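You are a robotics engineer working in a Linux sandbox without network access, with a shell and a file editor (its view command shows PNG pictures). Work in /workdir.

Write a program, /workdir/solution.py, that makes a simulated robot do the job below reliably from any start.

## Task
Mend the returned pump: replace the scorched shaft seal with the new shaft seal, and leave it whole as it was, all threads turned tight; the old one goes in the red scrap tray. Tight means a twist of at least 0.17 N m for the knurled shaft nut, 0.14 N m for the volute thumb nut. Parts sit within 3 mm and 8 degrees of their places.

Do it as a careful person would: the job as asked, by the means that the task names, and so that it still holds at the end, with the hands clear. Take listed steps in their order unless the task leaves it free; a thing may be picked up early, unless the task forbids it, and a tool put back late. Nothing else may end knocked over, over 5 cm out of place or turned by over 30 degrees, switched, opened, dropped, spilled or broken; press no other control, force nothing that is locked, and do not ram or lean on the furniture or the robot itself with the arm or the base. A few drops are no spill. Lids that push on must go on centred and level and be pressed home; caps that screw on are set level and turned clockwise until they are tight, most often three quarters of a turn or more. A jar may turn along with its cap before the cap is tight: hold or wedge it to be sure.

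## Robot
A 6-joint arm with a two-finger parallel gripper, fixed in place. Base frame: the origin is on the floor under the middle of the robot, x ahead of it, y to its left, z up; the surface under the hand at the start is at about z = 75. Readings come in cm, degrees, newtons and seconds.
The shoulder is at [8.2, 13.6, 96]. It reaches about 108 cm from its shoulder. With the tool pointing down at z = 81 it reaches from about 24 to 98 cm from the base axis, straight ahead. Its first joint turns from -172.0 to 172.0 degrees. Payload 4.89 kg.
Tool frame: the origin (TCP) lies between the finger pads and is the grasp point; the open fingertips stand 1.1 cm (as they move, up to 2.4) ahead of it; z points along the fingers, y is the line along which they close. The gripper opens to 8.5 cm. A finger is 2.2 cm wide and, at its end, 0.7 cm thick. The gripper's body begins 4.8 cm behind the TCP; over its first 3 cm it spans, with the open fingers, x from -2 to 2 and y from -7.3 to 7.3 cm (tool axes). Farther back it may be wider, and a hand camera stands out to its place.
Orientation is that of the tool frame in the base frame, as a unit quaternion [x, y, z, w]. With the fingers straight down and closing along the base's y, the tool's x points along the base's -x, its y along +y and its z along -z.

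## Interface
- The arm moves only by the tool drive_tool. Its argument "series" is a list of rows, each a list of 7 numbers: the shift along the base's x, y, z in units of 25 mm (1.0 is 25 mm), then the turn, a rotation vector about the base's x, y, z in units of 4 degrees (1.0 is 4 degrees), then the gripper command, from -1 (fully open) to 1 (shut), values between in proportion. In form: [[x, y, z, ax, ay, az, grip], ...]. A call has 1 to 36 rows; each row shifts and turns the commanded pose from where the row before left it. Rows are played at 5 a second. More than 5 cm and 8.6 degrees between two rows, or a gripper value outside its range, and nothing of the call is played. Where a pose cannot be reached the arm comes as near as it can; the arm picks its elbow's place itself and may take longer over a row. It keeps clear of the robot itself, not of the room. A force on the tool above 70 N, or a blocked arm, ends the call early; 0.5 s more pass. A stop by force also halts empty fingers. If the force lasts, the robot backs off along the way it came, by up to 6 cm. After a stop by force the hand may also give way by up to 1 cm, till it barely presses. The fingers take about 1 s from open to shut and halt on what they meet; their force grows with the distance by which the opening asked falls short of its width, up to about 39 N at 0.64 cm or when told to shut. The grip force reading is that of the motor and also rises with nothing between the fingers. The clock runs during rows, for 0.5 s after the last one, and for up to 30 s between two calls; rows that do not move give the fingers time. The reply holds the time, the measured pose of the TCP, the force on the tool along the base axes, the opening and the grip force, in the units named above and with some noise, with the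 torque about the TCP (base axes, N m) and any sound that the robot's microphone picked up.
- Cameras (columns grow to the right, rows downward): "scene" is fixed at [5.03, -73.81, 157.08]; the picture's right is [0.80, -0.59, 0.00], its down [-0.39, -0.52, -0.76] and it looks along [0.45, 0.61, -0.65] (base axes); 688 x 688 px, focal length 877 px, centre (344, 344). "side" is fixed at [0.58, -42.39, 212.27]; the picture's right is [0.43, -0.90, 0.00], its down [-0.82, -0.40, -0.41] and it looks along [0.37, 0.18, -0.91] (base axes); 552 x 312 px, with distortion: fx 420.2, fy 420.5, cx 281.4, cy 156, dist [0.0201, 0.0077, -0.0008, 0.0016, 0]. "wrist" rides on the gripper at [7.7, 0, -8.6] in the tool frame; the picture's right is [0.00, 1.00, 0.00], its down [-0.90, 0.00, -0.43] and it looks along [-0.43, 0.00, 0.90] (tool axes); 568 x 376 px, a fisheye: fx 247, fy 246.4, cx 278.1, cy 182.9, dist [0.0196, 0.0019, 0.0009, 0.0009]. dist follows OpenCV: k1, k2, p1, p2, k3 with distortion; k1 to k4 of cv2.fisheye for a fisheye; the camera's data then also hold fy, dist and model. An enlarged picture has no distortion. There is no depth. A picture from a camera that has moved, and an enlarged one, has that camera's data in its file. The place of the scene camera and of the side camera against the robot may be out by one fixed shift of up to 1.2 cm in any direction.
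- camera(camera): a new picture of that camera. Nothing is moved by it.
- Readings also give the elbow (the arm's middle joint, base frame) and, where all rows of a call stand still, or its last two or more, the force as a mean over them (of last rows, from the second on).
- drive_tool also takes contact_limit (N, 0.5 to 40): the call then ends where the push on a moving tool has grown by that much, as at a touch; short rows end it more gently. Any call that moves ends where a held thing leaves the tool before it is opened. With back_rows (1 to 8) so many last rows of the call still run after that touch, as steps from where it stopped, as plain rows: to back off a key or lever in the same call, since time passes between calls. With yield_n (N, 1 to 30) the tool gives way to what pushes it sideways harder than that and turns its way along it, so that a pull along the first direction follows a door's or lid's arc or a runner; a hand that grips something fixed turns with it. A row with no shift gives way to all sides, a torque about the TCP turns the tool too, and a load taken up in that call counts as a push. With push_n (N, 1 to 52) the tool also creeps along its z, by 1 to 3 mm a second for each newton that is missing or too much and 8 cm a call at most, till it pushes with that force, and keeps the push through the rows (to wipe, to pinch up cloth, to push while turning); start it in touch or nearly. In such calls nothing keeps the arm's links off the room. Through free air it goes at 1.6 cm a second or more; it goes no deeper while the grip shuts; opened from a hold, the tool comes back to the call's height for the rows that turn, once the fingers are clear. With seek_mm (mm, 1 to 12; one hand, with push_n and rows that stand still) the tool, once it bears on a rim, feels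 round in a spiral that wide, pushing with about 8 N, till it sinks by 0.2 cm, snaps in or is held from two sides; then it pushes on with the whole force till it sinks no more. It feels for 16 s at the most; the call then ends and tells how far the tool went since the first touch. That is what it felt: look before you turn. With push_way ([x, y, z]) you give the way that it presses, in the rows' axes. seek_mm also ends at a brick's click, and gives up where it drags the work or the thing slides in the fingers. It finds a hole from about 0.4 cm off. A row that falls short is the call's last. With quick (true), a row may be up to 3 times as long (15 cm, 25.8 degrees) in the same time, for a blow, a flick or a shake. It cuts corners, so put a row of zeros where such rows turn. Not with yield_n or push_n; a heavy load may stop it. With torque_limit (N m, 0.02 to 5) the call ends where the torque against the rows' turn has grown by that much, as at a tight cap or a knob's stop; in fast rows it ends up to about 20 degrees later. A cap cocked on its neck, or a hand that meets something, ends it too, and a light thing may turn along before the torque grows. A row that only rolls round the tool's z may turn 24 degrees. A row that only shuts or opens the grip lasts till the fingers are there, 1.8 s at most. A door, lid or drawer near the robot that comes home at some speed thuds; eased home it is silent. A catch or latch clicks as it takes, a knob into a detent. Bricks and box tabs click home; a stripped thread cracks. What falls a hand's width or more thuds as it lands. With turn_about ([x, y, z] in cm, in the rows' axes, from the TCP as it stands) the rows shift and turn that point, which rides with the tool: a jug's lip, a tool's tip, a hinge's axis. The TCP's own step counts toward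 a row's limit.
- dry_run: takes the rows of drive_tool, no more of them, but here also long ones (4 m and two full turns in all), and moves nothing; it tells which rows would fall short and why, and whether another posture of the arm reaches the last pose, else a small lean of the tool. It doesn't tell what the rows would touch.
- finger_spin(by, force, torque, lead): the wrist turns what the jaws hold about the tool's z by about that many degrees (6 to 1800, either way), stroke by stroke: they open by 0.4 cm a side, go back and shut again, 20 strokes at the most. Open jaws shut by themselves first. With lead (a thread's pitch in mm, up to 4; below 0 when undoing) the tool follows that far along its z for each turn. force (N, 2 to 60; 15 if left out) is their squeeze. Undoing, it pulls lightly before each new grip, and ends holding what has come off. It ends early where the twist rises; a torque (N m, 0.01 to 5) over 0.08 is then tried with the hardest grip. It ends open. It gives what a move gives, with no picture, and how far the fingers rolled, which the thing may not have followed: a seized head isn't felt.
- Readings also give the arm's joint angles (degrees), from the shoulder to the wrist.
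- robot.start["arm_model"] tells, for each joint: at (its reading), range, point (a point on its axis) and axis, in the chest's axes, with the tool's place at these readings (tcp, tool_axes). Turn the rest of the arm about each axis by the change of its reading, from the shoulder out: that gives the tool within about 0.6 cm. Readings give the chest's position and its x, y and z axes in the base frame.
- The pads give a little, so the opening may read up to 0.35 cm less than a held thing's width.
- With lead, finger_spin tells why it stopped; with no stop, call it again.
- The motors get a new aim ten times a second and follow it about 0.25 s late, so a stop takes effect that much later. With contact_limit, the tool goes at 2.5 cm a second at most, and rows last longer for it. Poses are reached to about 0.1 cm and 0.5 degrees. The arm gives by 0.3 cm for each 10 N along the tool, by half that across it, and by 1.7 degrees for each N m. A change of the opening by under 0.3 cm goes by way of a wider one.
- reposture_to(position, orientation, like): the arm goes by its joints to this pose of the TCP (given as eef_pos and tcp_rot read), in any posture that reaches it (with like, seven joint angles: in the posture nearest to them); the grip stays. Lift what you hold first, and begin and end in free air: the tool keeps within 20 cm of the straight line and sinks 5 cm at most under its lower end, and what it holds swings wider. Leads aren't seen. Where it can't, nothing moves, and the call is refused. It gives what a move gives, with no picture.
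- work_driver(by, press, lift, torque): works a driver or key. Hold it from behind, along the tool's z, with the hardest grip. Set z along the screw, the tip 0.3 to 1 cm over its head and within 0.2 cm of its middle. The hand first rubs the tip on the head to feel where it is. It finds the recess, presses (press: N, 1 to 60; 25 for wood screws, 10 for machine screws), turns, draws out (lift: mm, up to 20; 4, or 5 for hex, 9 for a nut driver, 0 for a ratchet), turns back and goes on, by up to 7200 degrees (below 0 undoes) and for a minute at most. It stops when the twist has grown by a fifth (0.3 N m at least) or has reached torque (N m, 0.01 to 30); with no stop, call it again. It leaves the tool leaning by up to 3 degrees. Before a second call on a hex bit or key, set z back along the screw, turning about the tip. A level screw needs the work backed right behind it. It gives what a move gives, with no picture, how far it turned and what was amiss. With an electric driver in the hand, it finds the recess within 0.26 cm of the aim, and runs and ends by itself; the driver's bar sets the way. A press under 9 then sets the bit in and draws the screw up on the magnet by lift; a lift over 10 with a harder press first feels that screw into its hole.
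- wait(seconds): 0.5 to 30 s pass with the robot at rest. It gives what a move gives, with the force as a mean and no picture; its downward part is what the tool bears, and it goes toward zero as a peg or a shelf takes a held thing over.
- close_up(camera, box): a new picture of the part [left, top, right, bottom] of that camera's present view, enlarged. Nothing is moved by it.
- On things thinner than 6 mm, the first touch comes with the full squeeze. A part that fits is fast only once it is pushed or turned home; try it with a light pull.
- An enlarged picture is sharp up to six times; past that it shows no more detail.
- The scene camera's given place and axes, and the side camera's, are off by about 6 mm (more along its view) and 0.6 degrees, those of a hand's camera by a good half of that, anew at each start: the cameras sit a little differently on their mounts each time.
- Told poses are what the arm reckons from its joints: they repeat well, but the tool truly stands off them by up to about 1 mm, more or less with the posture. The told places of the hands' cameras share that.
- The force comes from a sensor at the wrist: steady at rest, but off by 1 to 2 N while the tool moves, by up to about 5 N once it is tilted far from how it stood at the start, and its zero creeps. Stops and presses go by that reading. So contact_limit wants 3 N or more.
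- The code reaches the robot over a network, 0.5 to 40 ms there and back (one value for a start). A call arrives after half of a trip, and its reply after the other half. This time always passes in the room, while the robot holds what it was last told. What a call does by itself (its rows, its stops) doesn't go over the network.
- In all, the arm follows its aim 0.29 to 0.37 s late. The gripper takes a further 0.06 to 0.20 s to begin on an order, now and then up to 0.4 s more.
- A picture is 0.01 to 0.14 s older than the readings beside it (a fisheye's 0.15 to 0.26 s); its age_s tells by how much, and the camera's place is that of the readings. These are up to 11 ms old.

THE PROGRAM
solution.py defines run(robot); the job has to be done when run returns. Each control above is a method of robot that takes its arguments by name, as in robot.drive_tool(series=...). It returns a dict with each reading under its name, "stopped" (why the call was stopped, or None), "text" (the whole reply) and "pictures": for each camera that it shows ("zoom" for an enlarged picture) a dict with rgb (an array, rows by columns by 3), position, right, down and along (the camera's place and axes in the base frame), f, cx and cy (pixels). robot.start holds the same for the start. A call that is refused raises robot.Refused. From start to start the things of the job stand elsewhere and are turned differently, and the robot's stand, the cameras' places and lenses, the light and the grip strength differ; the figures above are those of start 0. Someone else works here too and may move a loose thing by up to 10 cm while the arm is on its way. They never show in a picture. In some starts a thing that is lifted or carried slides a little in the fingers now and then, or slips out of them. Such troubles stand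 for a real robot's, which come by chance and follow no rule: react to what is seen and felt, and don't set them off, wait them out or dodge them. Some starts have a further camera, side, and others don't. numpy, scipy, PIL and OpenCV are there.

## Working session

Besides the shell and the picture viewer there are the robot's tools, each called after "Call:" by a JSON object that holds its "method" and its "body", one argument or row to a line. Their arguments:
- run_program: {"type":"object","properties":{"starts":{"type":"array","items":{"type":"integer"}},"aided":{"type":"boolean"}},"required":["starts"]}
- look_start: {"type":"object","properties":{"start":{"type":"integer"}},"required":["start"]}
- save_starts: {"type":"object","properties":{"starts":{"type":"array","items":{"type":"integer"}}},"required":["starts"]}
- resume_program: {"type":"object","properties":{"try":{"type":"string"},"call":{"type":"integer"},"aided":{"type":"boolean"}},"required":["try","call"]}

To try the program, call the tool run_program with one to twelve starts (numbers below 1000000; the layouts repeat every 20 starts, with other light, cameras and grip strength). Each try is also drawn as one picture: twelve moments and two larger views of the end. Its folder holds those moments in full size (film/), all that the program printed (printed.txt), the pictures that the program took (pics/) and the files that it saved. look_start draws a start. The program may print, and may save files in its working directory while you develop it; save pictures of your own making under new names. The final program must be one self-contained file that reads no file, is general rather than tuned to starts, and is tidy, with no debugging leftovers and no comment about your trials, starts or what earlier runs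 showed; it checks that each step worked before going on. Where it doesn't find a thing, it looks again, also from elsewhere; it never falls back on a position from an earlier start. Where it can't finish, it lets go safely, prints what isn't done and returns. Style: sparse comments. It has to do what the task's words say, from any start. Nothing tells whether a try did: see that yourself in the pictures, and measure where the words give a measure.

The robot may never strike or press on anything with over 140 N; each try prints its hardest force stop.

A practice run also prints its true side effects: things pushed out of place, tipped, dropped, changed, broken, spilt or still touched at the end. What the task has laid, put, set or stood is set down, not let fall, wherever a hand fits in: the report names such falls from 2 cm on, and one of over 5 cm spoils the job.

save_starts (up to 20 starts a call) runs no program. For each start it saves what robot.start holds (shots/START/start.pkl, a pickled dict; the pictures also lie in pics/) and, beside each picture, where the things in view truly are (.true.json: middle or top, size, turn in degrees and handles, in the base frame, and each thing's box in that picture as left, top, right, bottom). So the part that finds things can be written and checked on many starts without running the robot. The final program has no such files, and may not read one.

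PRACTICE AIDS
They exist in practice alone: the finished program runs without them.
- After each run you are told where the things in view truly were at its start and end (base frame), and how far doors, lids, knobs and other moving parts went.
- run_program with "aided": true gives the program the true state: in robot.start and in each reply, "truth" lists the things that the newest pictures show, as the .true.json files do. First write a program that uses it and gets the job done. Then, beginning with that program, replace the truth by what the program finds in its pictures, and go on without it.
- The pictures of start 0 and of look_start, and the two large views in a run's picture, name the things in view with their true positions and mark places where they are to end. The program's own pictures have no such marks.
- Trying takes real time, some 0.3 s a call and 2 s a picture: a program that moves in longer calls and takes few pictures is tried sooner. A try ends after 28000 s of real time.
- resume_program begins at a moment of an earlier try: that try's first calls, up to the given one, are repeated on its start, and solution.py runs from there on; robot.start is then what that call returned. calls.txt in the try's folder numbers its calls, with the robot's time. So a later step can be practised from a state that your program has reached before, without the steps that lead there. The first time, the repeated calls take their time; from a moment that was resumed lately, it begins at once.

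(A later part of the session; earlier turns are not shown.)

```bash
cd /workdir && ls && cat mk.sh && cat p0.py p1.py
```

```text
__pycache__
aided.py
clean.py
dev
devlib.py
e1.py
e2.py
e3.py
e4.py
e5.py
e6.py
e7.py
geo.py
m0.png
m1.png
mk.sh
mont.py
p0.py
p1.py
p2.py
p3.py
p4.py
pics
runs
shots
solution.py
start0
t.png
tile.py
vis.py
vis2.py
vw.py
#!/bin/bash
cd /workdir; cat p0.py p1.py p2.py p3.py p4.py > clean.py; cat clean.py "$@" > solution.py; python3 -m py_compile solution.py && wc -l solution.py
"""Replaces the shaft seal of a pump. Lengths are in cm, angles in degrees."""
import itertools
from dataclasses import dataclass, field

import cv2
import numpy as np
from scipy.optimize import least_squares
from scipy.spatial.transform import Rotation

UP = np.array([0.0, 0.0, 1.0])
BENCH = 75.0  # first guess of its height
STUD = 5.4  # from the shaft to either stud
PUMP_TOP = 22.2
FINGERTIP = 2.4  # ahead of the TCP
STROKE = 165  # wrist roll used, either way


@dataclass
class Kind:
    tubes: list  # radius, bore, top, foot, sideways offset
    width: float  # where it is gripped
    over: float  # TCP above its top in that grip
    opening: float
    seat: float  # its top above the bench when fitted
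    lift: float  # from its seat to clear of its post
    golden: bool = False
    pitch: float = 0.0
    tight: float = 0.0

    @property
    def height(self):
        return -min(tube[3] for tube in self.tubes)

    @property
    def size(self):
        return max(tube[0] + abs(tube[4]) for tube in self.tubes)


SEAL_TUBES = [(1.25, 0.61, 0, -0.42, 0), (1.29, 0.61, -1.2, -1.8, 0)]
OLD_SEAL = Kind(SEAL_TUBES, 2.6, 0.85, 3.8, 17.8, 5.6, golden=True)
NEW_SEAL = Kind(SEAL_TUBES, 2.6, 0.85, 3.8, 17.8, 5.6)
IMPELLER = Kind([(0.92, 0.595, 0, -1.63, 0), (2.79, 0.595, -1.63, -1.8, 0)],
                1.9, 1.85, 3.0, 19.6, 3.8, golden=True)
SHAFT_NUT = Kind([(1.12, 0.435, 0, -1.36, 0), (0.75, 0.435, -1.36, -1.7, 0)],
                 2.4, 1.2, 3.5, 21.3, 2.0, pitch=0.125, tight=0.17)
THUMB_NUT = Kind([(1.06, 0.335, 0, -1.22, 0), (0.65, 0.335, -1.22, -1.7, 0)],
                 2.2, 1.2, 3.3, 21.7, 2.3, golden=True, pitch=0.1, tight=0.14)
VOLUTE = Kind([(2.04, 0, 0, -2.25, 0), (3.52, 0, -2.25, -6.2, 0),
               (0.98, 0.38, -2.2, -2.7, STUD), (0.98, 0.38, -2.2, -2.7, -STUD)],
              4.4, 0.5, 5.8, PUMP_TOP, 6.3)


class Stuck(Exception):
    pass


class Dropped(Exception):
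    pass


def unit(v):
    return v / np.linalg.norm(v, axis=-1, keepdims=True)


def turn(vector):
    return Rotation.from_rotvec(vector, degrees=True).as_matrix()


def heading(degrees):
    return np.array([np.cos(np.radians(degrees)), np.sin(np.radians(degrees)), 0.0])


def bearing(v):
    return np.degrees(np.arctan2(v[1], v[0]))


def wrap(degrees):
    return (degrees + 180) % 360 - 180


def at_height(point, z):
    return np.array([point[0], point[1], z])


def apart(a, b):
    return np.linalg.norm((a - b)[..., :2], axis=-1)


class View:
    """A picture and the place of its camera, corrected by a shift and a turn."""

    def __init__(self, picture, correction=np.zeros(6)):
        self.picture = picture
        self.rgb = np.ascontiguousarray(picture["rgb"])
        told = np.array([picture[k] for k in ("right", "down", "along")], float).T
        self.eye = picture["position"] + told @ correction[:3]
        self.axes = told @ turn(correction[3:])

    def project(self, points):
        p = self.picture
        x, y, z = np.moveaxis((points - self.eye) @ self.axes, -1, 0)
        r = np.hypot(x, y) + 1e-9
        angle = np.arctan2(r, z)
        if p.get("model") == "fisheye":
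            radius = angle * np.polyval([*p["dist"][::-1], 1], angle ** 2)
            radius = np.where(angle < 1.1, radius, 99)
        else:
            radius = np.tan(np.minimum(angle, 1.4))
            if "dist" in p:
                radius = radius * np.polyval([*p["dist"][1::-1], 1], radius ** 2)
        return np.stack([p["f"] * radius * x / r + p["cx"],
                         p.get("fy", p["f"]) * radius * y / r + p["cy"]], -1)

    def shows(self, points):
        pixel = self.project(points)
        return np.all((pixel > 1) & (pixel < np.array(self.rgb.shape[1::-1]) - 2), -1)


class Plan:
    """A view redrawn to scale on a level plane: columns along x, rows along y."""

    def __init__(self, view, centre, half, step):
        self.view, self.step, self.z = view, step, centre[2]
        ticks = np.arange(2 * round(half / step) + 1) * step
        self.corner = centre[:2] - ticks[-1] / 2
        x, y = np.meshgrid(self.corner[0] + ticks, self.corner[1] + ticks)
        self.points = np.stack([x, y, np.full_like(x, self.z)], -1)
        self.seen = view.shows(self.points)
        shrink = step * view.picture["f"] / np.linalg.norm(centre - view.eye)
        source = cv2.GaussianBlur(view.rgb, (0, 0), max(0.45 * shrink, 0.3))
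        self.rgb = cv2.remap(source, view.project(self.points).astype(np.float32), None,
                             cv2.INTER_LINEAR, borderMode=cv2.BORDER_REPLICATE)

    def pixel(self, points):
        ray = points - self.view.eye
        flat = self.view.eye[:2] + ray[..., :2] * (self.z - self.view.eye[2]) / ray[..., 2:]
        return (flat - self.corner) / self.step

    def grain(self):
        """Edge direction at each pixel as a doubled angle, of length 0 to 1."""
        smooth = cv2.GaussianBlur(self.rgb.astype(np.float32), (0, 0), 1.0)
        gx, gy = (cv2.Sobel(smooth, -1, *d, scale=1 / 8) for d in ((1, 0), (0, 1)))
        power = (gx * gx + gy * gy).sum(-1) + 40
        field = ((gx + 1j * gy) ** 2).sum(-1) / power
        return field * self.seen


@dataclass
class Pose:
    """The middle of a part's top face, and its axes as columns."""
    origin: np.ndarray
    axes: np.ndarray
    fit: float = 0.0

    def carry(self, local):
        return self.origin + local @ self.axes.T

    def moved(self, change):
        return Pose(self.origin + change[:3], turn(change[3:]) @ self.axes)


def upright(origin, yaw=0.0):
    return Pose(np.array(origin, float), turn(yaw * UP))


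def outline(tubes, pose, eye):
    """Visible edge points of a stack of tubes, and their tangents, in the part's frame."""
    eye = (eye - pose.origin) @ pose.axes
    angles = np.arange(0, 360, 9.0)
    ring = np.array([heading(a) for a in angles])
    points, tangents = [], []
    for radius, bore, top, foot, offset in tubes:
        middle = np.array([0, offset, 0])
        for r, z in itertools.product({radius, bore} - {0}, (top, foot)):
            points.append(middle + r * ring + z * UP)
            tangents.append(np.cross(UP, ring))
        if apart(eye, middle) > radius:
            spread = np.degrees(np.arccos(radius / apart(eye, middle)))
            levels = np.arange(foot + 0.08, top, 0.16)[:, None] * UP
            for side in (-spread, spread):
                points.append(middle + radius * heading(bearing(eye - middle) + side) + levels)
                tangents.append(np.tile(UP, (len(levels), 1)))
    points, tangents = np.vstack(points), np.vstack(tangents)
    rays = points[:, None] + unit(eye - points)[:, None] * np.geomspace(0.04, 9, 30)[:, None]
    hidden = np.zeros(len(points), bool)
    for radius, bore, top, foot, offset in tubes:
        r, z = np.hypot(rays[..., 0], rays[..., 1] - offset), rays[..., 2]
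        hidden |= ((r < radius - 0.005) & (r > bore + 0.005) & (z < top) & (z > foot)).any(1)
    return points[~hidden], tangents[~hidden]


def drawn(plan, pose, points, tangents):
    pixels = plan.pixel(pose.carry(points))
    along = unit(plan.pixel(pose.carry(points + 0.01 * tangents)) - pixels)
    return pixels, along[:, ::-1] * [-1, 1]


def match(plan, tubes, guesses, reach):
    """Slides each guess over the plan and returns them all at their best places, best first."""
    span = int(reach / plan.step)
    field = np.pad(plan.grain(), span + 1)
    found = []
    for guess in guesses:
        pixels, normals = drawn(plan, guess, *outline(tubes, guess, plan.view.eye))
        score = np.zeros((2 * span + 1, 2 * span + 1), np.float32)
        for (u, v), (nx, ny) in zip(np.rint(pixels).astype(int) + 1, normals):
            if 0 <= min(u, v) and max(u, v) <= len(plan.rgb):
                patch = field[v:v + 2 * span + 1, u:u + 2 * span + 1]
                score += patch.real * (nx * nx - ny * ny) + patch.imag * 2 * nx * ny
        v, u = np.unravel_index(score.argmax(), score.shape)
        shift = np.array([u - span, v - span, 0]) * plan.step
        found.append(Pose(guess.origin + shift, guess.axes, score.max() / len(pixels)))
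    return sorted(found, key=lambda pose: -pose.fit)


def refine(plan, tubes, start, slack):
    """Pulls the outline onto the edges; slack is how far each of six pose values may stray."""
    image = cv2.GaussianBlur(plan.rgb.astype(np.float32), (0, 0), 0.8)
    offsets = np.arange(-12, 12.1, 0.5)
    slack, change = np.array(slack, float), np.zeros(6)
    for width in (4.0, 2.5, 1.6, 1.2):
        pose = start.moved(change * slack)
        points, tangents = outline(tubes, pose, plan.view.eye)
        pixels, normals = drawn(plan, pose, points, tangents)
        probes = (pixels[:, None] + normals[:, None] * offsets[:, None]).astype(np.float32)
        slope = np.linalg.norm(np.gradient(cv2.remap(image, probes, None, cv2.INTER_LINEAR), axis=1), axis=2)
        peaks = slope * (slope >= np.roll(slope, 1, 1)) * (slope >= np.roll(slope, -1, 1))
        best = np.clip((peaks / (1 + (offsets / width) ** 2) ** 2).argmax(1), 1, len(offsets) - 2)
        a, b, c = (slope[np.arange(len(best)), best + k] for k in (-1, 0, 1))
        gap = offsets[best] + np.clip(0.25 * (c - a) / (2 * b - a - c + 1e-6), -0.25, 0.25)
        edges, weight = pixels + normals * gap[:, None], b / (b + 6)

        def misfit(values):
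            moved = plan.pixel(start.moved(values * slack).carry(points))
            return np.r_[weight * ((moved - edges) * normals).sum(1), 0.3 * values]

        change = least_squares(misfit, change, loss="cauchy", f_scale=0.25 * width, max_nfev=12).x
    pose = start.moved(change * slack)
    pixels, normals = drawn(plan, pose, points, tangents)
    field = plan.grain()
    u, v = np.clip(np.rint(pixels).astype(int), 0, len(field) - 1).T
    agree = (field[v, u] * (normals[:, 0] - 1j * normals[:, 1]) ** 2).real
    close = np.abs(((pixels - edges) * normals).sum(1)) < 2
    pose.fit = float(np.mean(close * np.clip(agree, 0, 1)))
    return pose


def channels(plan, blur=0.8):
    red, green, blue = np.moveaxis(cv2.GaussianBlur(plan.rgb.astype(np.float32), (0, 0), blur), -1, 0)
    return red, green, blue, (red - blue) / (red + blue + 20)


def golden(plan):
    red, green, _, warmth = channels(plan)
    return (warmth > 0.16) & (green > 0.62 * red)


def around(image, pixel, half):
    return float(cv2.getRectSubPix(image, (2 * half + 1,) * 2, tuple(map(float, pixel))).mean())


def bare_bench(plan):
    warmth = channels(plan)[3]
    bluish = warmth[plan.seen & (warmth < -0.2)]
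    return plan.seen & (warmth < (0.42 * np.median(bluish) if bluish.size else -1))


def blobs(plan, mask, least, most):
    """Middles of the mask's patches that have an area between the bounds."""
    _, _, stats, middles = cv2.connectedComponentsWithStats((mask & plan.seen).astype(np.uint8))
    areas = stats[1:, cv2.CC_STAT_AREA] * plan.step ** 2
    return [at_height(plan.corner + m * plan.step, plan.z)
            for m, area in zip(middles[1:], areas) if least < area < most]


def largest_patch(plan, mask, least):
    contours, _ = cv2.findContours((mask & plan.seen).astype(np.uint8), cv2.RETR_EXTERNAL,
                                   cv2.CHAIN_APPROX_SIMPLE)
    contour = max(contours, key=cv2.contourArea, default=None)
    if contour is None or cv2.contourArea(contour) * plan.step ** 2 < least:
        return None
    return (plan.corner + contour * plan.step).astype(np.float32)


def spot_pumps(view, centre, half):
    """Poses at which two brass nuts flank a dark cap with a yellow outlet, likeliest first."""
    plan = Plan(view, centre, half, 0.2)
    green = channels(plan)[1]
    spots = blobs(plan, golden(plan), 1.2, 16)
    found = []
    for a, b in itertools.permutations(spots, 2):
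        if abs(apart(a, b) - 2 * STUD) < 1.3:
            pose = upright((a + b) / 2, bearing(a - b) - 90)
            cap, outlet = plan.pixel(pose.carry(np.array([[0, 0, 0.8], [-5.9, 0, -3.0]])))
            miss = min(np.linalg.norm(plan.pixel(s) - outlet) for s in spots) * plan.step
            shine = [around(green, pixel, 4) / 255 for pixel in (outlet, cap, plan.pixel(a), plan.pixel(b))]
            pose.fit = 1 - (miss + abs(apart(a, b) - 2 * STUD)) / 3 + shine[0] - shine[1] - max(shine[2:])
            found.append(pose)
    return sorted((p for p in found if p.fit > -0.1), key=lambda pose: -pose.fit)


def spot_tray(view, centre):
    plan = Plan(view, centre + 3 * UP, 45, 0.2)
    red, green, blue, warmth = channels(plan)
    patch = largest_patch(plan, (warmth > 0.25) & (green < 0.55 * red), 60)
    if patch is None:
        return None
    middle, size, angle = cv2.minAreaRect(patch)
    if np.abs(np.sort(size) - [10.7, 13.7]).max() > 2.2:
        return None
    return upright(at_height(middle, centre[2]), angle + (90 if size[1] > size[0] else 0))


def spot_leaflet(view, centre, back):
    """The middle of the leaflet's foot, with x pointing behind it."""
    plan = Plan(view, centre, 60, 0.25)
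    bench = bare_bench(plan)
    beyond = (plan.points - centre) @ back > -8
    pale = plan.rgb.min(-1) > max(100, 0.65 * np.percentile(plan.rgb.min(-1)[plan.seen], 98))
    patch = largest_patch(plan, pale & beyond & ~bench, 250)
    if patch is None:
        return None
    corners = cv2.approxPolyDP(cv2.convexHull(patch), 1.0, True)[:, 0]
    feet = [(a, b) for a, b in zip(corners, np.roll(corners, -1, 0))
            if abs(unit(b - a) @ back[:2]) < 0.6 and apart(a, b) > 20]
    if not feet:
        return None
    a, b = sorted(min(feet, key=lambda ends: sum(ends) @ back[:2]),
                  key=lambda end: end @ np.cross(UP, back)[:2])
    return upright(at_height((a + b) / 2, centre[2]), bearing(b - a) - 90) if apart(a, b) > 36 else None


def calibrate(sightings, nuts, doubt):
    """The camera correction and the two nut tops that explain the sightings; doubt is that of their height."""
    def places(values):
        return [nut + [*values[6 + 2 * k:8 + 2 * k], values[10]] for k, nut in enumerate(nuts)]

    def misfit(values):
        tops = places(values)
        errors = [(View(picture, values[:6]).project(tops[k]) - pixel) * 900 / picture["f"]
                  for picture, k, pixel in sightings]
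        return np.r_[np.concatenate(errors), (apart(*tops) - 2 * STUD) / 0.01, values[:6] / 0.3, values[10] / doubt]

    values = least_squares(misfit, np.zeros(11), loss="soft_l1", f_scale=2).x
    return values[:6], places(values)
```

```bash
cd /workdir && cat p2.py p3.py
```

```text
def tool(yaw, tilt=0.0):
    """Tool axes with the camera toward yaw; a positive tilt leans the hand away from that side."""
    return turn(yaw * UP) @ np.diag([1.0, -1.0, -1.0]) @ turn([0, tilt, 0])


def opened(width):
    return 1 - 2 * width / 8.5


class Arm:
    def __init__(self, robot):
        self.robot = robot
        self.grip = -1.0
        self.held_width = None
        self.correction = np.zeros(6)
        self.read(robot.start)
        model = robot.start["arm_model"]
        points, axes = np.array(model["point"]), np.array(model["axis"])
        self.shoulder = points[0] + robot.start["chest position"]
        self.sidestep = (points[6] - points[0]) @ axes[1]
        self.neck = (model["tcp"] - points[5]) @ axes[6]
        self.lens = robot.start["pictures"]["wrist"]
        first = View(self.lens)
        self.mount = Pose((first.eye - self.position) @ self.axes, self.axes.T @ first.axes)

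    def read(self, reply):
        self.reply = reply
        self.position = np.array(reply["eef_pos"], float)
        self.axes = Rotation.from_quat(reply["tcp_rot"]).as_matrix()
        self.roll = reply["joint angles"][6]

    def wrist(self, position, pointing):
        """The wrist's middle, its way to the forearm's side, and the tool's x at zero roll."""
        middle = position - self.neck * pointing
        swing = np.arcsin(min(self.sidestep / apart(middle, self.shoulder), 1))
        side = heading(bearing(middle - self.shoulder) - np.degrees(swing) - 90)
        return middle, side, unit(np.cross(pointing, side))

    def roll_at(self, position, axes):
        zero = self.wrist(position, axes[:, 2])[2] @ axes
        return -bearing(zero)

    def reaches(self, position, axes):
        middle, side, back = self.wrist(position, axes[:, 2])
        span = np.linalg.norm(middle + 10 * back + self.sidestep * side - self.shoulder)
        return 22 < span < 78 and abs(self.roll_at(position, axes)) < STROKE + 3

    def between(self, start, end, count):
        """Poses along a straight line that keep the wrist within its roll range."""
        first, last = self.roll_at(*start), self.roll_at(*end)
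        for t in np.linspace(0, 1, count + 1):
            position = start[0] + t * (end[0] - start[0])
            z = unit(start[1][:, 2] * (1 - t) + end[1][:, 2] * t)
            x = turn(z * (first + t * (last - first))) @ self.wrist(position, z)[2]
            yield position, np.column_stack([x, np.cross(z, x), z])

    def drive(self, rows, **options):
        """Plays the rows and tells whether they were stopped."""
        for first in range(0, len(rows), 36):
            series = [[float(value) for value in row] for row in rows[first:first + 36]]
            self.grip = series[-1][6]
            self.read(self.robot.drive_tool(series=series, **options))
            if self.held_width and self.reply["grip_width"] < self.held_width - 0.8:
                raise Dropped
            if self.reply["stopped"]:
                return True
        return False

    def still(self, grip=None, count=1):
        return [[0] * 6 + [self.grip if grip is None else grip]] * count

    def rolling(self, degrees, grip, step=23.9):
        """Rows that turn the upright tool, anticlockwise from above."""
        count = int(abs(degrees) / step) + 1
        return [[0, 0, 0, 0, 0, degrees / count / 4, grip]] * count

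    def follow(self, poses, step=4.0, rest=0, **options):
        rows, start = [], (self.position, self.axes)
        for end in poses:
            for count in itertools.count(int(np.linalg.norm(end[0] - start[0]) / step) + 1):
                way = list(self.between(start, end, count))
                spins = Rotation.from_matrix([b[1] @ a[1].T for a, b in zip(way, way[1:])])
                if spins.magnitude().max() < np.radians(8.3):
                    break
            shift = (end[0] - start[0]) / count / 2.5
            rows += [[*shift, *(spin / 4), self.grip] for spin in spins.as_rotvec(degrees=True)]
            if len(poses) > 1 and np.abs(shift).max() > 0.1:
                rows += self.still()
            start = end
        return self.drive(rows + self.still(count=rest), **options)

    def move(self, position, axes=None, **options):
        return self.follow([(position, self.axes if axes is None else axes)], **options)

    def settle(self, position, axes):
        for _ in range(3):
            if apart(self.position, position) < 0.05:
                return
            self.move(self.position + 0.7 * (position - self.position), axes)

    def feel(self, position, limit=5, step=0.3):
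        """Moves until something is touched; a touch counts once it is felt twice."""
        while self.move(position, step=step, contact_limit=limit):
            touch = self.position
            if self.move(position, step=0.1, contact_limit=3) and np.linalg.norm(self.position - touch) < 0.3:
                return True
        return False

    def open(self, width):
        self.held_width = None
        self.drive(self.still(opened(width)))

    def camera(self):
        return View(self.robot.camera(camera="wrist")["pictures"]["wrist"], self.correction)

    def zoom(self, point, radius):
        right, down, along = (self.axes @ self.mount.axes).T
        eye = self.position + self.axes @ self.mount.origin
        view = View(dict(self.lens, position=eye, right=right, down=down, along=along), self.correction)
        size = np.array(view.rgb.shape[1::-1])
        half = int(np.clip(1.1 * self.lens["f"] * np.arctan(radius / np.linalg.norm(point - eye)),
                           47, size[1] // 2))
        u, v = np.clip(view.project(point), half, size - half).astype(int).tolist()
        reply = self.robot.close_up(camera="wrist", box=[u - half, v - half, u + half, v + half])
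        return View(reply["pictures"]["zoom"], self.correction)


@dataclass
class Block:
    """An obstacle: a box about a pose, grown sideways by a radius."""
    pose: Pose
    half: tuple
    radius: float = 0.0

    def distance(self, points):
        beyond = np.abs((points - self.pose.origin) @ self.pose.axes) - self.half
        flat = np.linalg.norm(np.maximum(beyond[..., :2], 0), axis=-1) + np.minimum(beyond[..., :2].max(-1), 0)
        both = np.stack([flat - self.radius, beyond[..., 2]], -1)
        return np.linalg.norm(np.maximum(both, 0), axis=-1) + np.minimum(both.max(-1), 0)

    def shadow(self, plan):
        """The part of a plan that the block hides."""
        corners = np.array(list(itertools.product((-1, 1), repeat=3))) * self.half
        rim = self.radius * np.array([heading(a) for a in range(0, 360, 30)])
        points = self.pose.carry((corners[:, None] + rim).reshape(-1, 3))
        points[:, 2] = np.minimum(points[:, 2], plan.view.eye[2] - 2)
        mask = np.zeros(plan.seen.shape, np.uint8)
        cv2.fillConvexPoly(mask, cv2.convexHull(plan.pixel(points).astype(np.int32)), 1)
        return mask > 0


def block(pose, middle, half, radius=0.0):
    return Block(Pose(pose.carry(np.array(middle, float)), pose.axes), half, radius)


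def hand_points(opening):
    """Points on the fingers, the gripper and its camera, in the tool's frame."""
    half = opening / 2
    boxes = [(-1.1, 1.1, half, half + 0.8, -1.5, FINGERTIP), (-1.9, 1.9, half, half + 2.6, -4.0, -1.5),
             (-2.0, 2.0, 0, min(half + 5, 7.3), -8.0, -4.0), (-3.8, 3.8, 0, 3.8, -20.0, -7.0),
             (3.0, 9.6, 0, 3.0, -13.0, -7.3), (-6.5, -3.0, 0, 3.0, -13.0, -6.0)]
    points = []
    for box in boxes:
        spans = [np.linspace(a, b, int((b - a) / 1.8) + 2) for a, b in zip(box[::2], box[1::2])]
        points += [p for p in itertools.product(*spans) if any(c in (s[0], s[-1]) for c, s in zip(p, spans))]
    return np.vstack([points, np.array(points) * [1, -1, 1]])


def body_points(kind):
    return np.array([[0, offset, z] + radius * heading(a) for radius, _, top, foot, offset in kind.tubes
                     for z in (top, foot) for a in range(0, 360, 30)])


@dataclass(eq=False)
class Part:
    name: str
    kind: Kind
    post: np.ndarray = None
    pose: Pose = None  # known only while it lies loose
    last_seen: np.ndarray = field(default_factory=lambda: np.zeros(3))

    def middle(self, pose):
        return pose.carry(-self.kind.height / 2 * UP)


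def stance(pose):
    """1 for upright, 0 for on its side, -1 for upside down."""
    return round(pose.axes[2, 2])


def coloured_like(plan, kind, pose):
    mask = np.zeros(plan.seen.shape, np.uint8)
    cv2.fillConvexPoly(mask, cv2.convexHull(plan.pixel(pose.carry(body_points(kind))).astype(np.int32)), 1)
    return mask.any() and (golden(plan)[mask > 0].mean() > 0.15) == kind.golden


class Workplace:
    """What is known of the bench, and the looking that keeps it known."""

    def __init__(self, robot):
        self.arm = Arm(robot)
        self.thumb_nuts = [Part("left thumb nut", THUMB_NUT), Part("right thumb nut", THUMB_NUT)]
        self.volute, self.shaft_nut = Part("volute", VOLUTE), Part("shaft nut", SHAFT_NUT)
        self.impeller = Part("impeller", IMPELLER)
        self.old_seal, self.new_seal = Part("scorched seal", OLD_SEAL), Part("new seal", NEW_SEAL)
        self.parts = [*self.thumb_nuts, self.volute, self.shaft_nut, self.impeller, self.old_seal, self.new_seal]
        self.pump = self.tray = self.leaflet = None  # poses at bench height
        self.held = self.in_hand = None
        self.bare = []

    @property
    def bench(self):
        return self.pump.origin[2]

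    @property
    def yaw(self):
        """The working yaw: camera on the side of the outlet."""
        return bearing(self.pump.axes[:, 0]) + 180

    def seat(self, part, rise=0.0):
        return Pose(at_height(part.post, self.bench + part.kind.seat + rise), self.pump.axes)

    def plate(self):
        return block(self.pump, (0, 0, 0.5), (6.9, 7.4, 0.5))

    def in_tray(self, point, margin=0.0):
        return self.tray is not None and block(self.tray, (0, 0, 0), (5.9, 4.4, 20)).distance(point) < -margin

    def floor(self, point):
        if self.plate().distance(at_height(point, self.bench + 0.5)) < 0:
            return self.bench + 1.0
        return self.bench + 0.4 * self.in_tray(point)

    def fixtures(self):
        blocks = [block(self.pump, (0, 0, 11.1), (0, 0, 11.1), 4.3),
                  block(self.pump, (0, 0, 18.4), (0, STUD, 3.4), 1.2),
                  block(self.pump, (-5, 0, 17.9), (1.6, 1.4, 1.4)),
                  block(self.pump, (4.5, 0, 8), (1.8, 3, 7))]
        if self.leaflet:
            sheet = Pose(self.leaflet.origin, self.leaflet.axes @ turn([0, 28, 0]))
            blocks.append(block(sheet, (1, 0, 15), (1, 21.5, 15)))
        return blocks

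    def obstacles(self, target=None):
        blocks = self.fixtures()
        if not (target and self.floor(target.pose.origin) > self.bench + 0.7):
            blocks.append(self.plate())
        for side in (-1, 1) if self.tray else ():
            blocks += [block(self.tray, (6.2 * side, 0, 1.75), (0.35, 5, 1.75)),
                       block(self.tray, (0, 4.7 * side, 1.75), (6.5, 0.35, 1.75))]
        for part in self.parts:
            if part.pose and part is not target:
                blocks += [block(part.pose, (0, offset, (top + foot) / 2), (0, 0, (top - foot) / 2), radius + 0.15)
                           for radius, _, top, foot, offset in part.kind.tubes]
                if part.kind is VOLUTE:
                    blocks.append(block(part.pose, (-5, 0, -4.3), (1.6, 1.4, 1.4)))
        return blocks

    def carried_points(self, opening=None):
        points = hand_points(opening or self.arm.reply["grip_width"])
        return np.vstack([points, self.in_hand.carry(body_points(self.held.kind))]) if self.held else points

    def clearance(self, poses, points, blocks):
        hand, wrist = [], []
        for position, axes in poses:
            hand.append(position + points @ axes.T)
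            middle, side, back = self.arm.wrist(position, axes[:, 2])
            wrist += [middle + a * back + b * side for a, b in ((-3, 0), (3, 0), (10, -3), (10, 5), (10, 13))]
        hand, wrist = np.vstack(hand), np.array(wrist)
        return min(min(b.distance(hand).min(), 2 * (b.distance(wrist).min() - 4)) for b in blocks)

    def travel(self, position, axes):
        """Goes up, across and down, no higher than needed; tells whether it arrived."""
        arm, points, blocks = self.arm, self.carried_points(), self.obstacles()
        hang = max(-(points @ a[2]).min() for a in (arm.axes, axes))
        safe = self.bench + PUMP_TOP + 2 + hang
        lowest = max(arm.position[2], position[2])
        bench = block(self.pump, (0, 0, -5), (200, 200, 5))
        for height in (lowest, lowest + 3.5, lowest + 9, safe):
            height = max(lowest, min(height, safe))
            start, end = (at_height(arm.position, height), arm.axes), (at_height(position, height), axes)
            way = arm.between(start, end, 12 + int(apart(arm.position, position) / 3))
            if height >= safe or self.clearance(way, points, blocks + [bench]) > 2:
                break
        step = 3 if self.held else 4
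        descent = list(arm.between(end, (position, axes), 10))
        if self.clearance(descent, points, blocks) > 1:
            arm.follow([start, end, (position, axes)], step=step, rest=1)
        elif not arm.follow([start, end], step=step):
            arm.feel(position, step=0.5)
            arm.drive(arm.still())
        return np.linalg.norm(arm.position - position) < 0.6

    def go(self, position, axes):
        if not (self.travel(position, axes) or self.travel(position, axes)):
            raise Stuck("the hand can't get where it has to")

    def close_plan(self, kind, point, reach, view=None):
        step = 0.02 if kind.size < 2 else 0.03 if kind.size < 4 else 0.05
        view = view or self.arm.zoom(point, kind.size + reach + 0.5)
        return Plan(view, point, kind.size + reach + 1.5, step)

    def find_pump(self):
        arm = self.arm
        region = np.array([20.0, 0.0, BENCH + THUMB_NUT.seat - 0.5])
        for view in self.wide_views():
            for guess in spot_pumps(view, region, 90)[:2]:
                above = at_height(guess.origin, BENCH + 40)
                axes = tool(bearing(above - arm.shoulder) + 180)
                if not arm.reaches(above, axes):
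                    continue
                arm.follow([(at_height(above, max(arm.position[2], above[2])), axes), (above, axes)], rest=1)
                for pose in spot_pumps(arm.camera(), guess.origin, 25)[:2]:
                    self.pump = upright(at_height(pose.origin, BENCH), bearing(pose.axes[:, 0]))
                    if self.measure_pump():
                        return
        raise Stuck("the pump was not found")

    def wide_views(self):
        arm = self.arm
        for name, picture in arm.robot.start["pictures"].items():
            yield View(picture)
        yield View(arm.robot.camera(camera="scene")["pictures"]["scene"])
        for angle in (0, -35, -70, -105, -70, -35, 0, 35, 70, 105):
            arm.move(at_height(arm.shoulder + 48 * heading(angle), BENCH + 48), tool(angle + 180), rest=1)
            yield arm.camera()

    def measure_pump(self):
        """Finds the studs and the hand camera's mounting error from several views of the thumb nuts."""
        arm, sightings = self.arm, []
        nuts = [self.pump.carry(np.array([0, side * STUD, THUMB_NUT.seat])) for side in (1, -1)]
        back = 180 if arm.roll_at(self.pump.origin, tool(self.yaw)) > 0 else -180
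        stations = [(0, 38, 0), (0, 31, -back / 2), (STUD, 29, 0), (-STUD, 29, 0), (0, 31, back / 2),
                    (0, 31, back * 0.93)]
        for index, (side, height, yaw) in enumerate(stations):
            position, axes = self.pump.carry(np.array([0, side, height])), tool(self.yaw + yaw)
            if not arm.reaches(position, axes):
                continue
            arm.move(position, axes, rest=1)
            for k, nut in enumerate(nuts):
                plan = self.close_plan(THUMB_NUT, nut, 1.5)
                pose = match(plan, THUMB_NUT.tubes[:1], [upright(nut)], 1.5)[0]
                pose = refine(plan, THUMB_NUT.tubes[:1], pose, [0.3, 0.3, 0.3, 0, 0, 0])
                if pose.fit > 0.36 and coloured_like(plan, THUMB_NUT, pose):
                    sightings.append((plan.view.picture, k, plan.view.project(pose.origin)))
            if len(sightings) < index + 1:
                return False

        arm.correction, nuts = calibrate(sightings, nuts, 2.0)
        self.place_pump(nuts)
        cap = self.pump.origin + (PUMP_TOP + FINGERTIP) * UP
        arm.grip = 1.0
        arm.move(cap + 3 * UP, tool(self.yaw), rest=2)
        arm.move(cap + 1.2 * UP, step=0.3, contact_limit=5)
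        if not arm.move(cap - 1.5 * UP, step=0.1, contact_limit=3):
            raise Stuck("the top of the pump was not felt")
        error = arm.position[2] - cap[2]
        arm.move(cap + 4 * UP)
        arm.correction, nuts = calibrate(sightings, [nut + error * UP for nut in nuts], 0.01)
        self.place_pump(nuts)
        return True

    def place_pump(self, nuts):
        self.pump = upright((nuts[0] + nuts[1]) / 2 - THUMB_NUT.seat * UP, bearing(nuts[0] - nuts[1]) - 90)
        for part in self.parts:
            part.post = part.last_seen = self.pump.origin
        self.thumb_nuts[0].post, self.thumb_nuts[1].post = nuts

    def lookouts(self, near):
        places = [self.pump.carry(np.array([back, side, 38.0])) for back, side in
                  ((0, 0), (0, 20), (0, -18), (16, 4), (-8, 8), (16, -14), (12, 24), (0, 42), (0, -38))]
        for place in sorted(places, key=lambda p: apart(p, near)):
            if self.arm.reaches(place, tool(self.yaw)) and self.travel(place, tool(self.yaw)):
                yield self.arm.camera()

    def survey(self):
        self.arm.open(8.5)
        for view in self.lookouts(self.pump.carry(np.array([0, 5.0, 0]))):
            plan = Plan(view, self.pump.origin, 60, 0.25)
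            bare = bare_bench(plan).astype(np.uint8)
            self.bare.append((plan, cv2.distanceTransform(bare, cv2.DIST_L2, 5) * plan.step))
            self.leaflet = self.leaflet or spot_leaflet(view, self.pump.origin, self.pump.axes[:, 0])
            self.tray = self.tray or spot_tray(view, self.pump.origin)
            if self.tray and len(self.bare) >= (2 if self.leaflet else 4):
                return
        raise Stuck("the scrap tray was not found")

    def rest_poses(self, kind, spot):
        floor = at_height(spot, self.floor(spot))
        poses = [upright(floor + kind.height * UP, yaw) for yaw in range(0, 180, 3 if kind is VOLUTE else 180)]
        if kind.size < 2:
            poses.append(Pose(floor, turn([180, 0, 0])))
            for yaw in range(0, 360, 10):
                axes = turn(yaw * UP) @ turn([0, 90, 0])
                poses.append(Pose(floor + kind.size * UP + kind.height / 2 * axes[:, 2], axes))
        return poses

    def best_pose(self, kind, spot, view, reach):
        plan = self.close_plan(kind, spot, reach, view)
        poses = [refine(plan, kind.tubes, pose, [0.3, 0.3, 0, 0, 0, 3 * (kind is VOLUTE or not stance(pose))])
                 for pose in match(plan, kind.tubes, self.rest_poses(kind, spot), reach)[:3]]
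        pose = max(poses, key=lambda p: p.fit)
        pose.fit *= coloured_like(plan, kind, pose)
        if kind is VOLUTE:
            ends = plan.pixel(pose.carry(np.array([[-5.9, 0, -3.5], [5.9, 0, -3.5]])))
            front, rear = (around(golden(plan).astype(np.float32), end, 12) for end in ends)
            if rear > front:
                pose.axes = turn(180 * UP) @ pose.axes
        return pose

    def examine(self, part, spot, reach=1.5):
        """The pose of the part if it lies at the spot."""
        kind = part.kind
        spot = at_height(spot, self.floor(spot) + kind.height * 0.7)
        view = self.arm.zoom(spot, kind.size + reach + 0.5)
        pose = self.best_pose(kind, spot, view, reach)
        others = [other for other in self.parts if other is not part and other.pose]
        if pose.fit < 0.36 or any(apart(other.pose.origin, pose.origin) < 1 for other in others):
            return None
        for rival in (other.kind for other in others):
            if rival is not kind and rival.golden == kind.golden and max(rival.size, kind.size) < 2:
                if self.best_pose(rival, spot, view, reach).fit > pose.fit:
                    return None
        return pose

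    def candidates(self, part, view):
        """Spots in a wide view that look like the part, likeliest first."""
        kind = part.kind
        plan = Plan(view, at_height(part.last_seen, self.bench + kind.height * 0.6), 45, 0.15)
        ray = (plan.points - view.eye) @ self.arm.axes
        usable = plan.seen & (ray[..., 0] > -0.56 * ray[..., 2])
        odd = ~bare_bench(plan)
        for known in self.fixtures() + [self.plate(), block(self.tray, (0, 0, 1.75), (6.7, 5.2, 1.75))]:
            odd &= ~known.shadow(plan)
        if kind.golden:
            odd = 0.4 * odd + 0.6 * golden(plan)
        elif kind is not VOLUTE:
            odd = 0.5 * odd + 0.5 * np.clip((plan.rgb.min(-1) - 90.0) / 70, 0, 1)
        for known in self.fixtures()[4:]:
            usable &= ~known.shadow(plan)
        cue = (odd * usable).astype(np.float32)
        scale = min(kind.size, 4.5) / plan.step
        score = cv2.GaussianBlur(cue, (0, 0), 0.55 * scale) - cv2.GaussianBlur(cue, (0, 0), 1.3 * scale)
        peaks = (score == cv2.dilate(score, np.ones((int(2 * scale),) * 2, np.uint8))) & (score > 0.1)
        spots = plan.points[peaks]
        order = np.argsort(apart(spots, part.last_seen) / 250 - score[peaks])
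        taken = [other.middle(other.pose) for other in self.parts if other.pose and other is not part]
        return [s for s in spots[order] if all(apart(s, t) > 2 for t in taken)]

    def locate(self, part):
        if part.pose:
            part.last_seen = part.middle(part.pose)
            above = at_height(part.last_seen, self.bench + PUMP_TOP + 5)
            part.pose = self.travel(above, tool(self.yaw)) and self.examine(part, part.last_seen) or None
            if part.pose:
                return
        for view in self.lookouts(part.last_seen):
            for spot in self.candidates(part, view)[:4]:
                part.pose = self.examine(part, spot, 1.0 + 0.35 * part.kind.size)
                if part.pose:
                    return
        raise Stuck(f"the {part.name} was not found")

    def on_post(self, part):
        """The pose of the part if it sits on its stud or on the shaft."""
        kind = part.kind
        self.arm.open(kind.opening)
        for yaw in (0, 40):
            self.go(self.seat(part, 5.5).origin + max(kind.lift - 3.5, 0) * (kind is not VOLUTE) * UP,
                    tool(self.yaw + yaw))
            plan = self.close_plan(kind, self.seat(part).origin, 0.8)
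            guesses = [self.seat(part, rise) for rise in np.arange(0, kind.lift - 0.5, 0.4)]
            poses = [refine(plan, kind.tubes, pose, [0.1, 0.1, 0.3, 0, 0, 1.0 * (kind is VOLUTE)])
                     for pose in match(plan, kind.tubes, guesses, 0.14)[:2]]
            pose = max(poses, key=lambda p: p.fit)
            if pose.fit > 0.3 and coloured_like(plan, kind, pose):
                return pose
        return None

    def look_in_hand(self, resting=False):
        """Measures how the part sits between the fingers."""
        arm, kind = self.arm, self.held.kind
        expected = Pose(arm.position + arm.axes @ self.in_hand.origin, arm.axes @ self.in_hand.axes)
        plan = self.close_plan(kind, expected.origin, 0.8)
        yaw = 2.0 * (kind is VOLUTE or not stance(expected))
        pose = refine(plan, kind.tubes, match(plan, kind.tubes, [expected], 0.8)[0], [0.3, 0.3, 0, 0, 0, yaw])
        if not resting and (apart(pose.origin, expected.origin) > 0.08 or pose.fit < 0.85 * self.in_hand.fit):
            guesses = [expected.moved(np.r_[0, 0, -drop, tilt * arm.axes[:, 1]])
                       for drop in (0, 0.3, 0.6) for tilt in range(-24, 25, 6)]
            poses = [refine(plan, kind.tubes, guess, [0.3, 0.3, 0.3, *(3 * np.abs(arm.axes[:2, 1])), yaw])
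                     for guess in match(plan, kind.tubes, guesses, 0.8)[:3]]
            pose = max(poses, key=lambda p: p.fit)
        if pose.fit > 0.25:
            self.in_hand = Pose((pose.origin - arm.position) @ arm.axes, arm.axes.T @ pose.axes, pose.fit)
```

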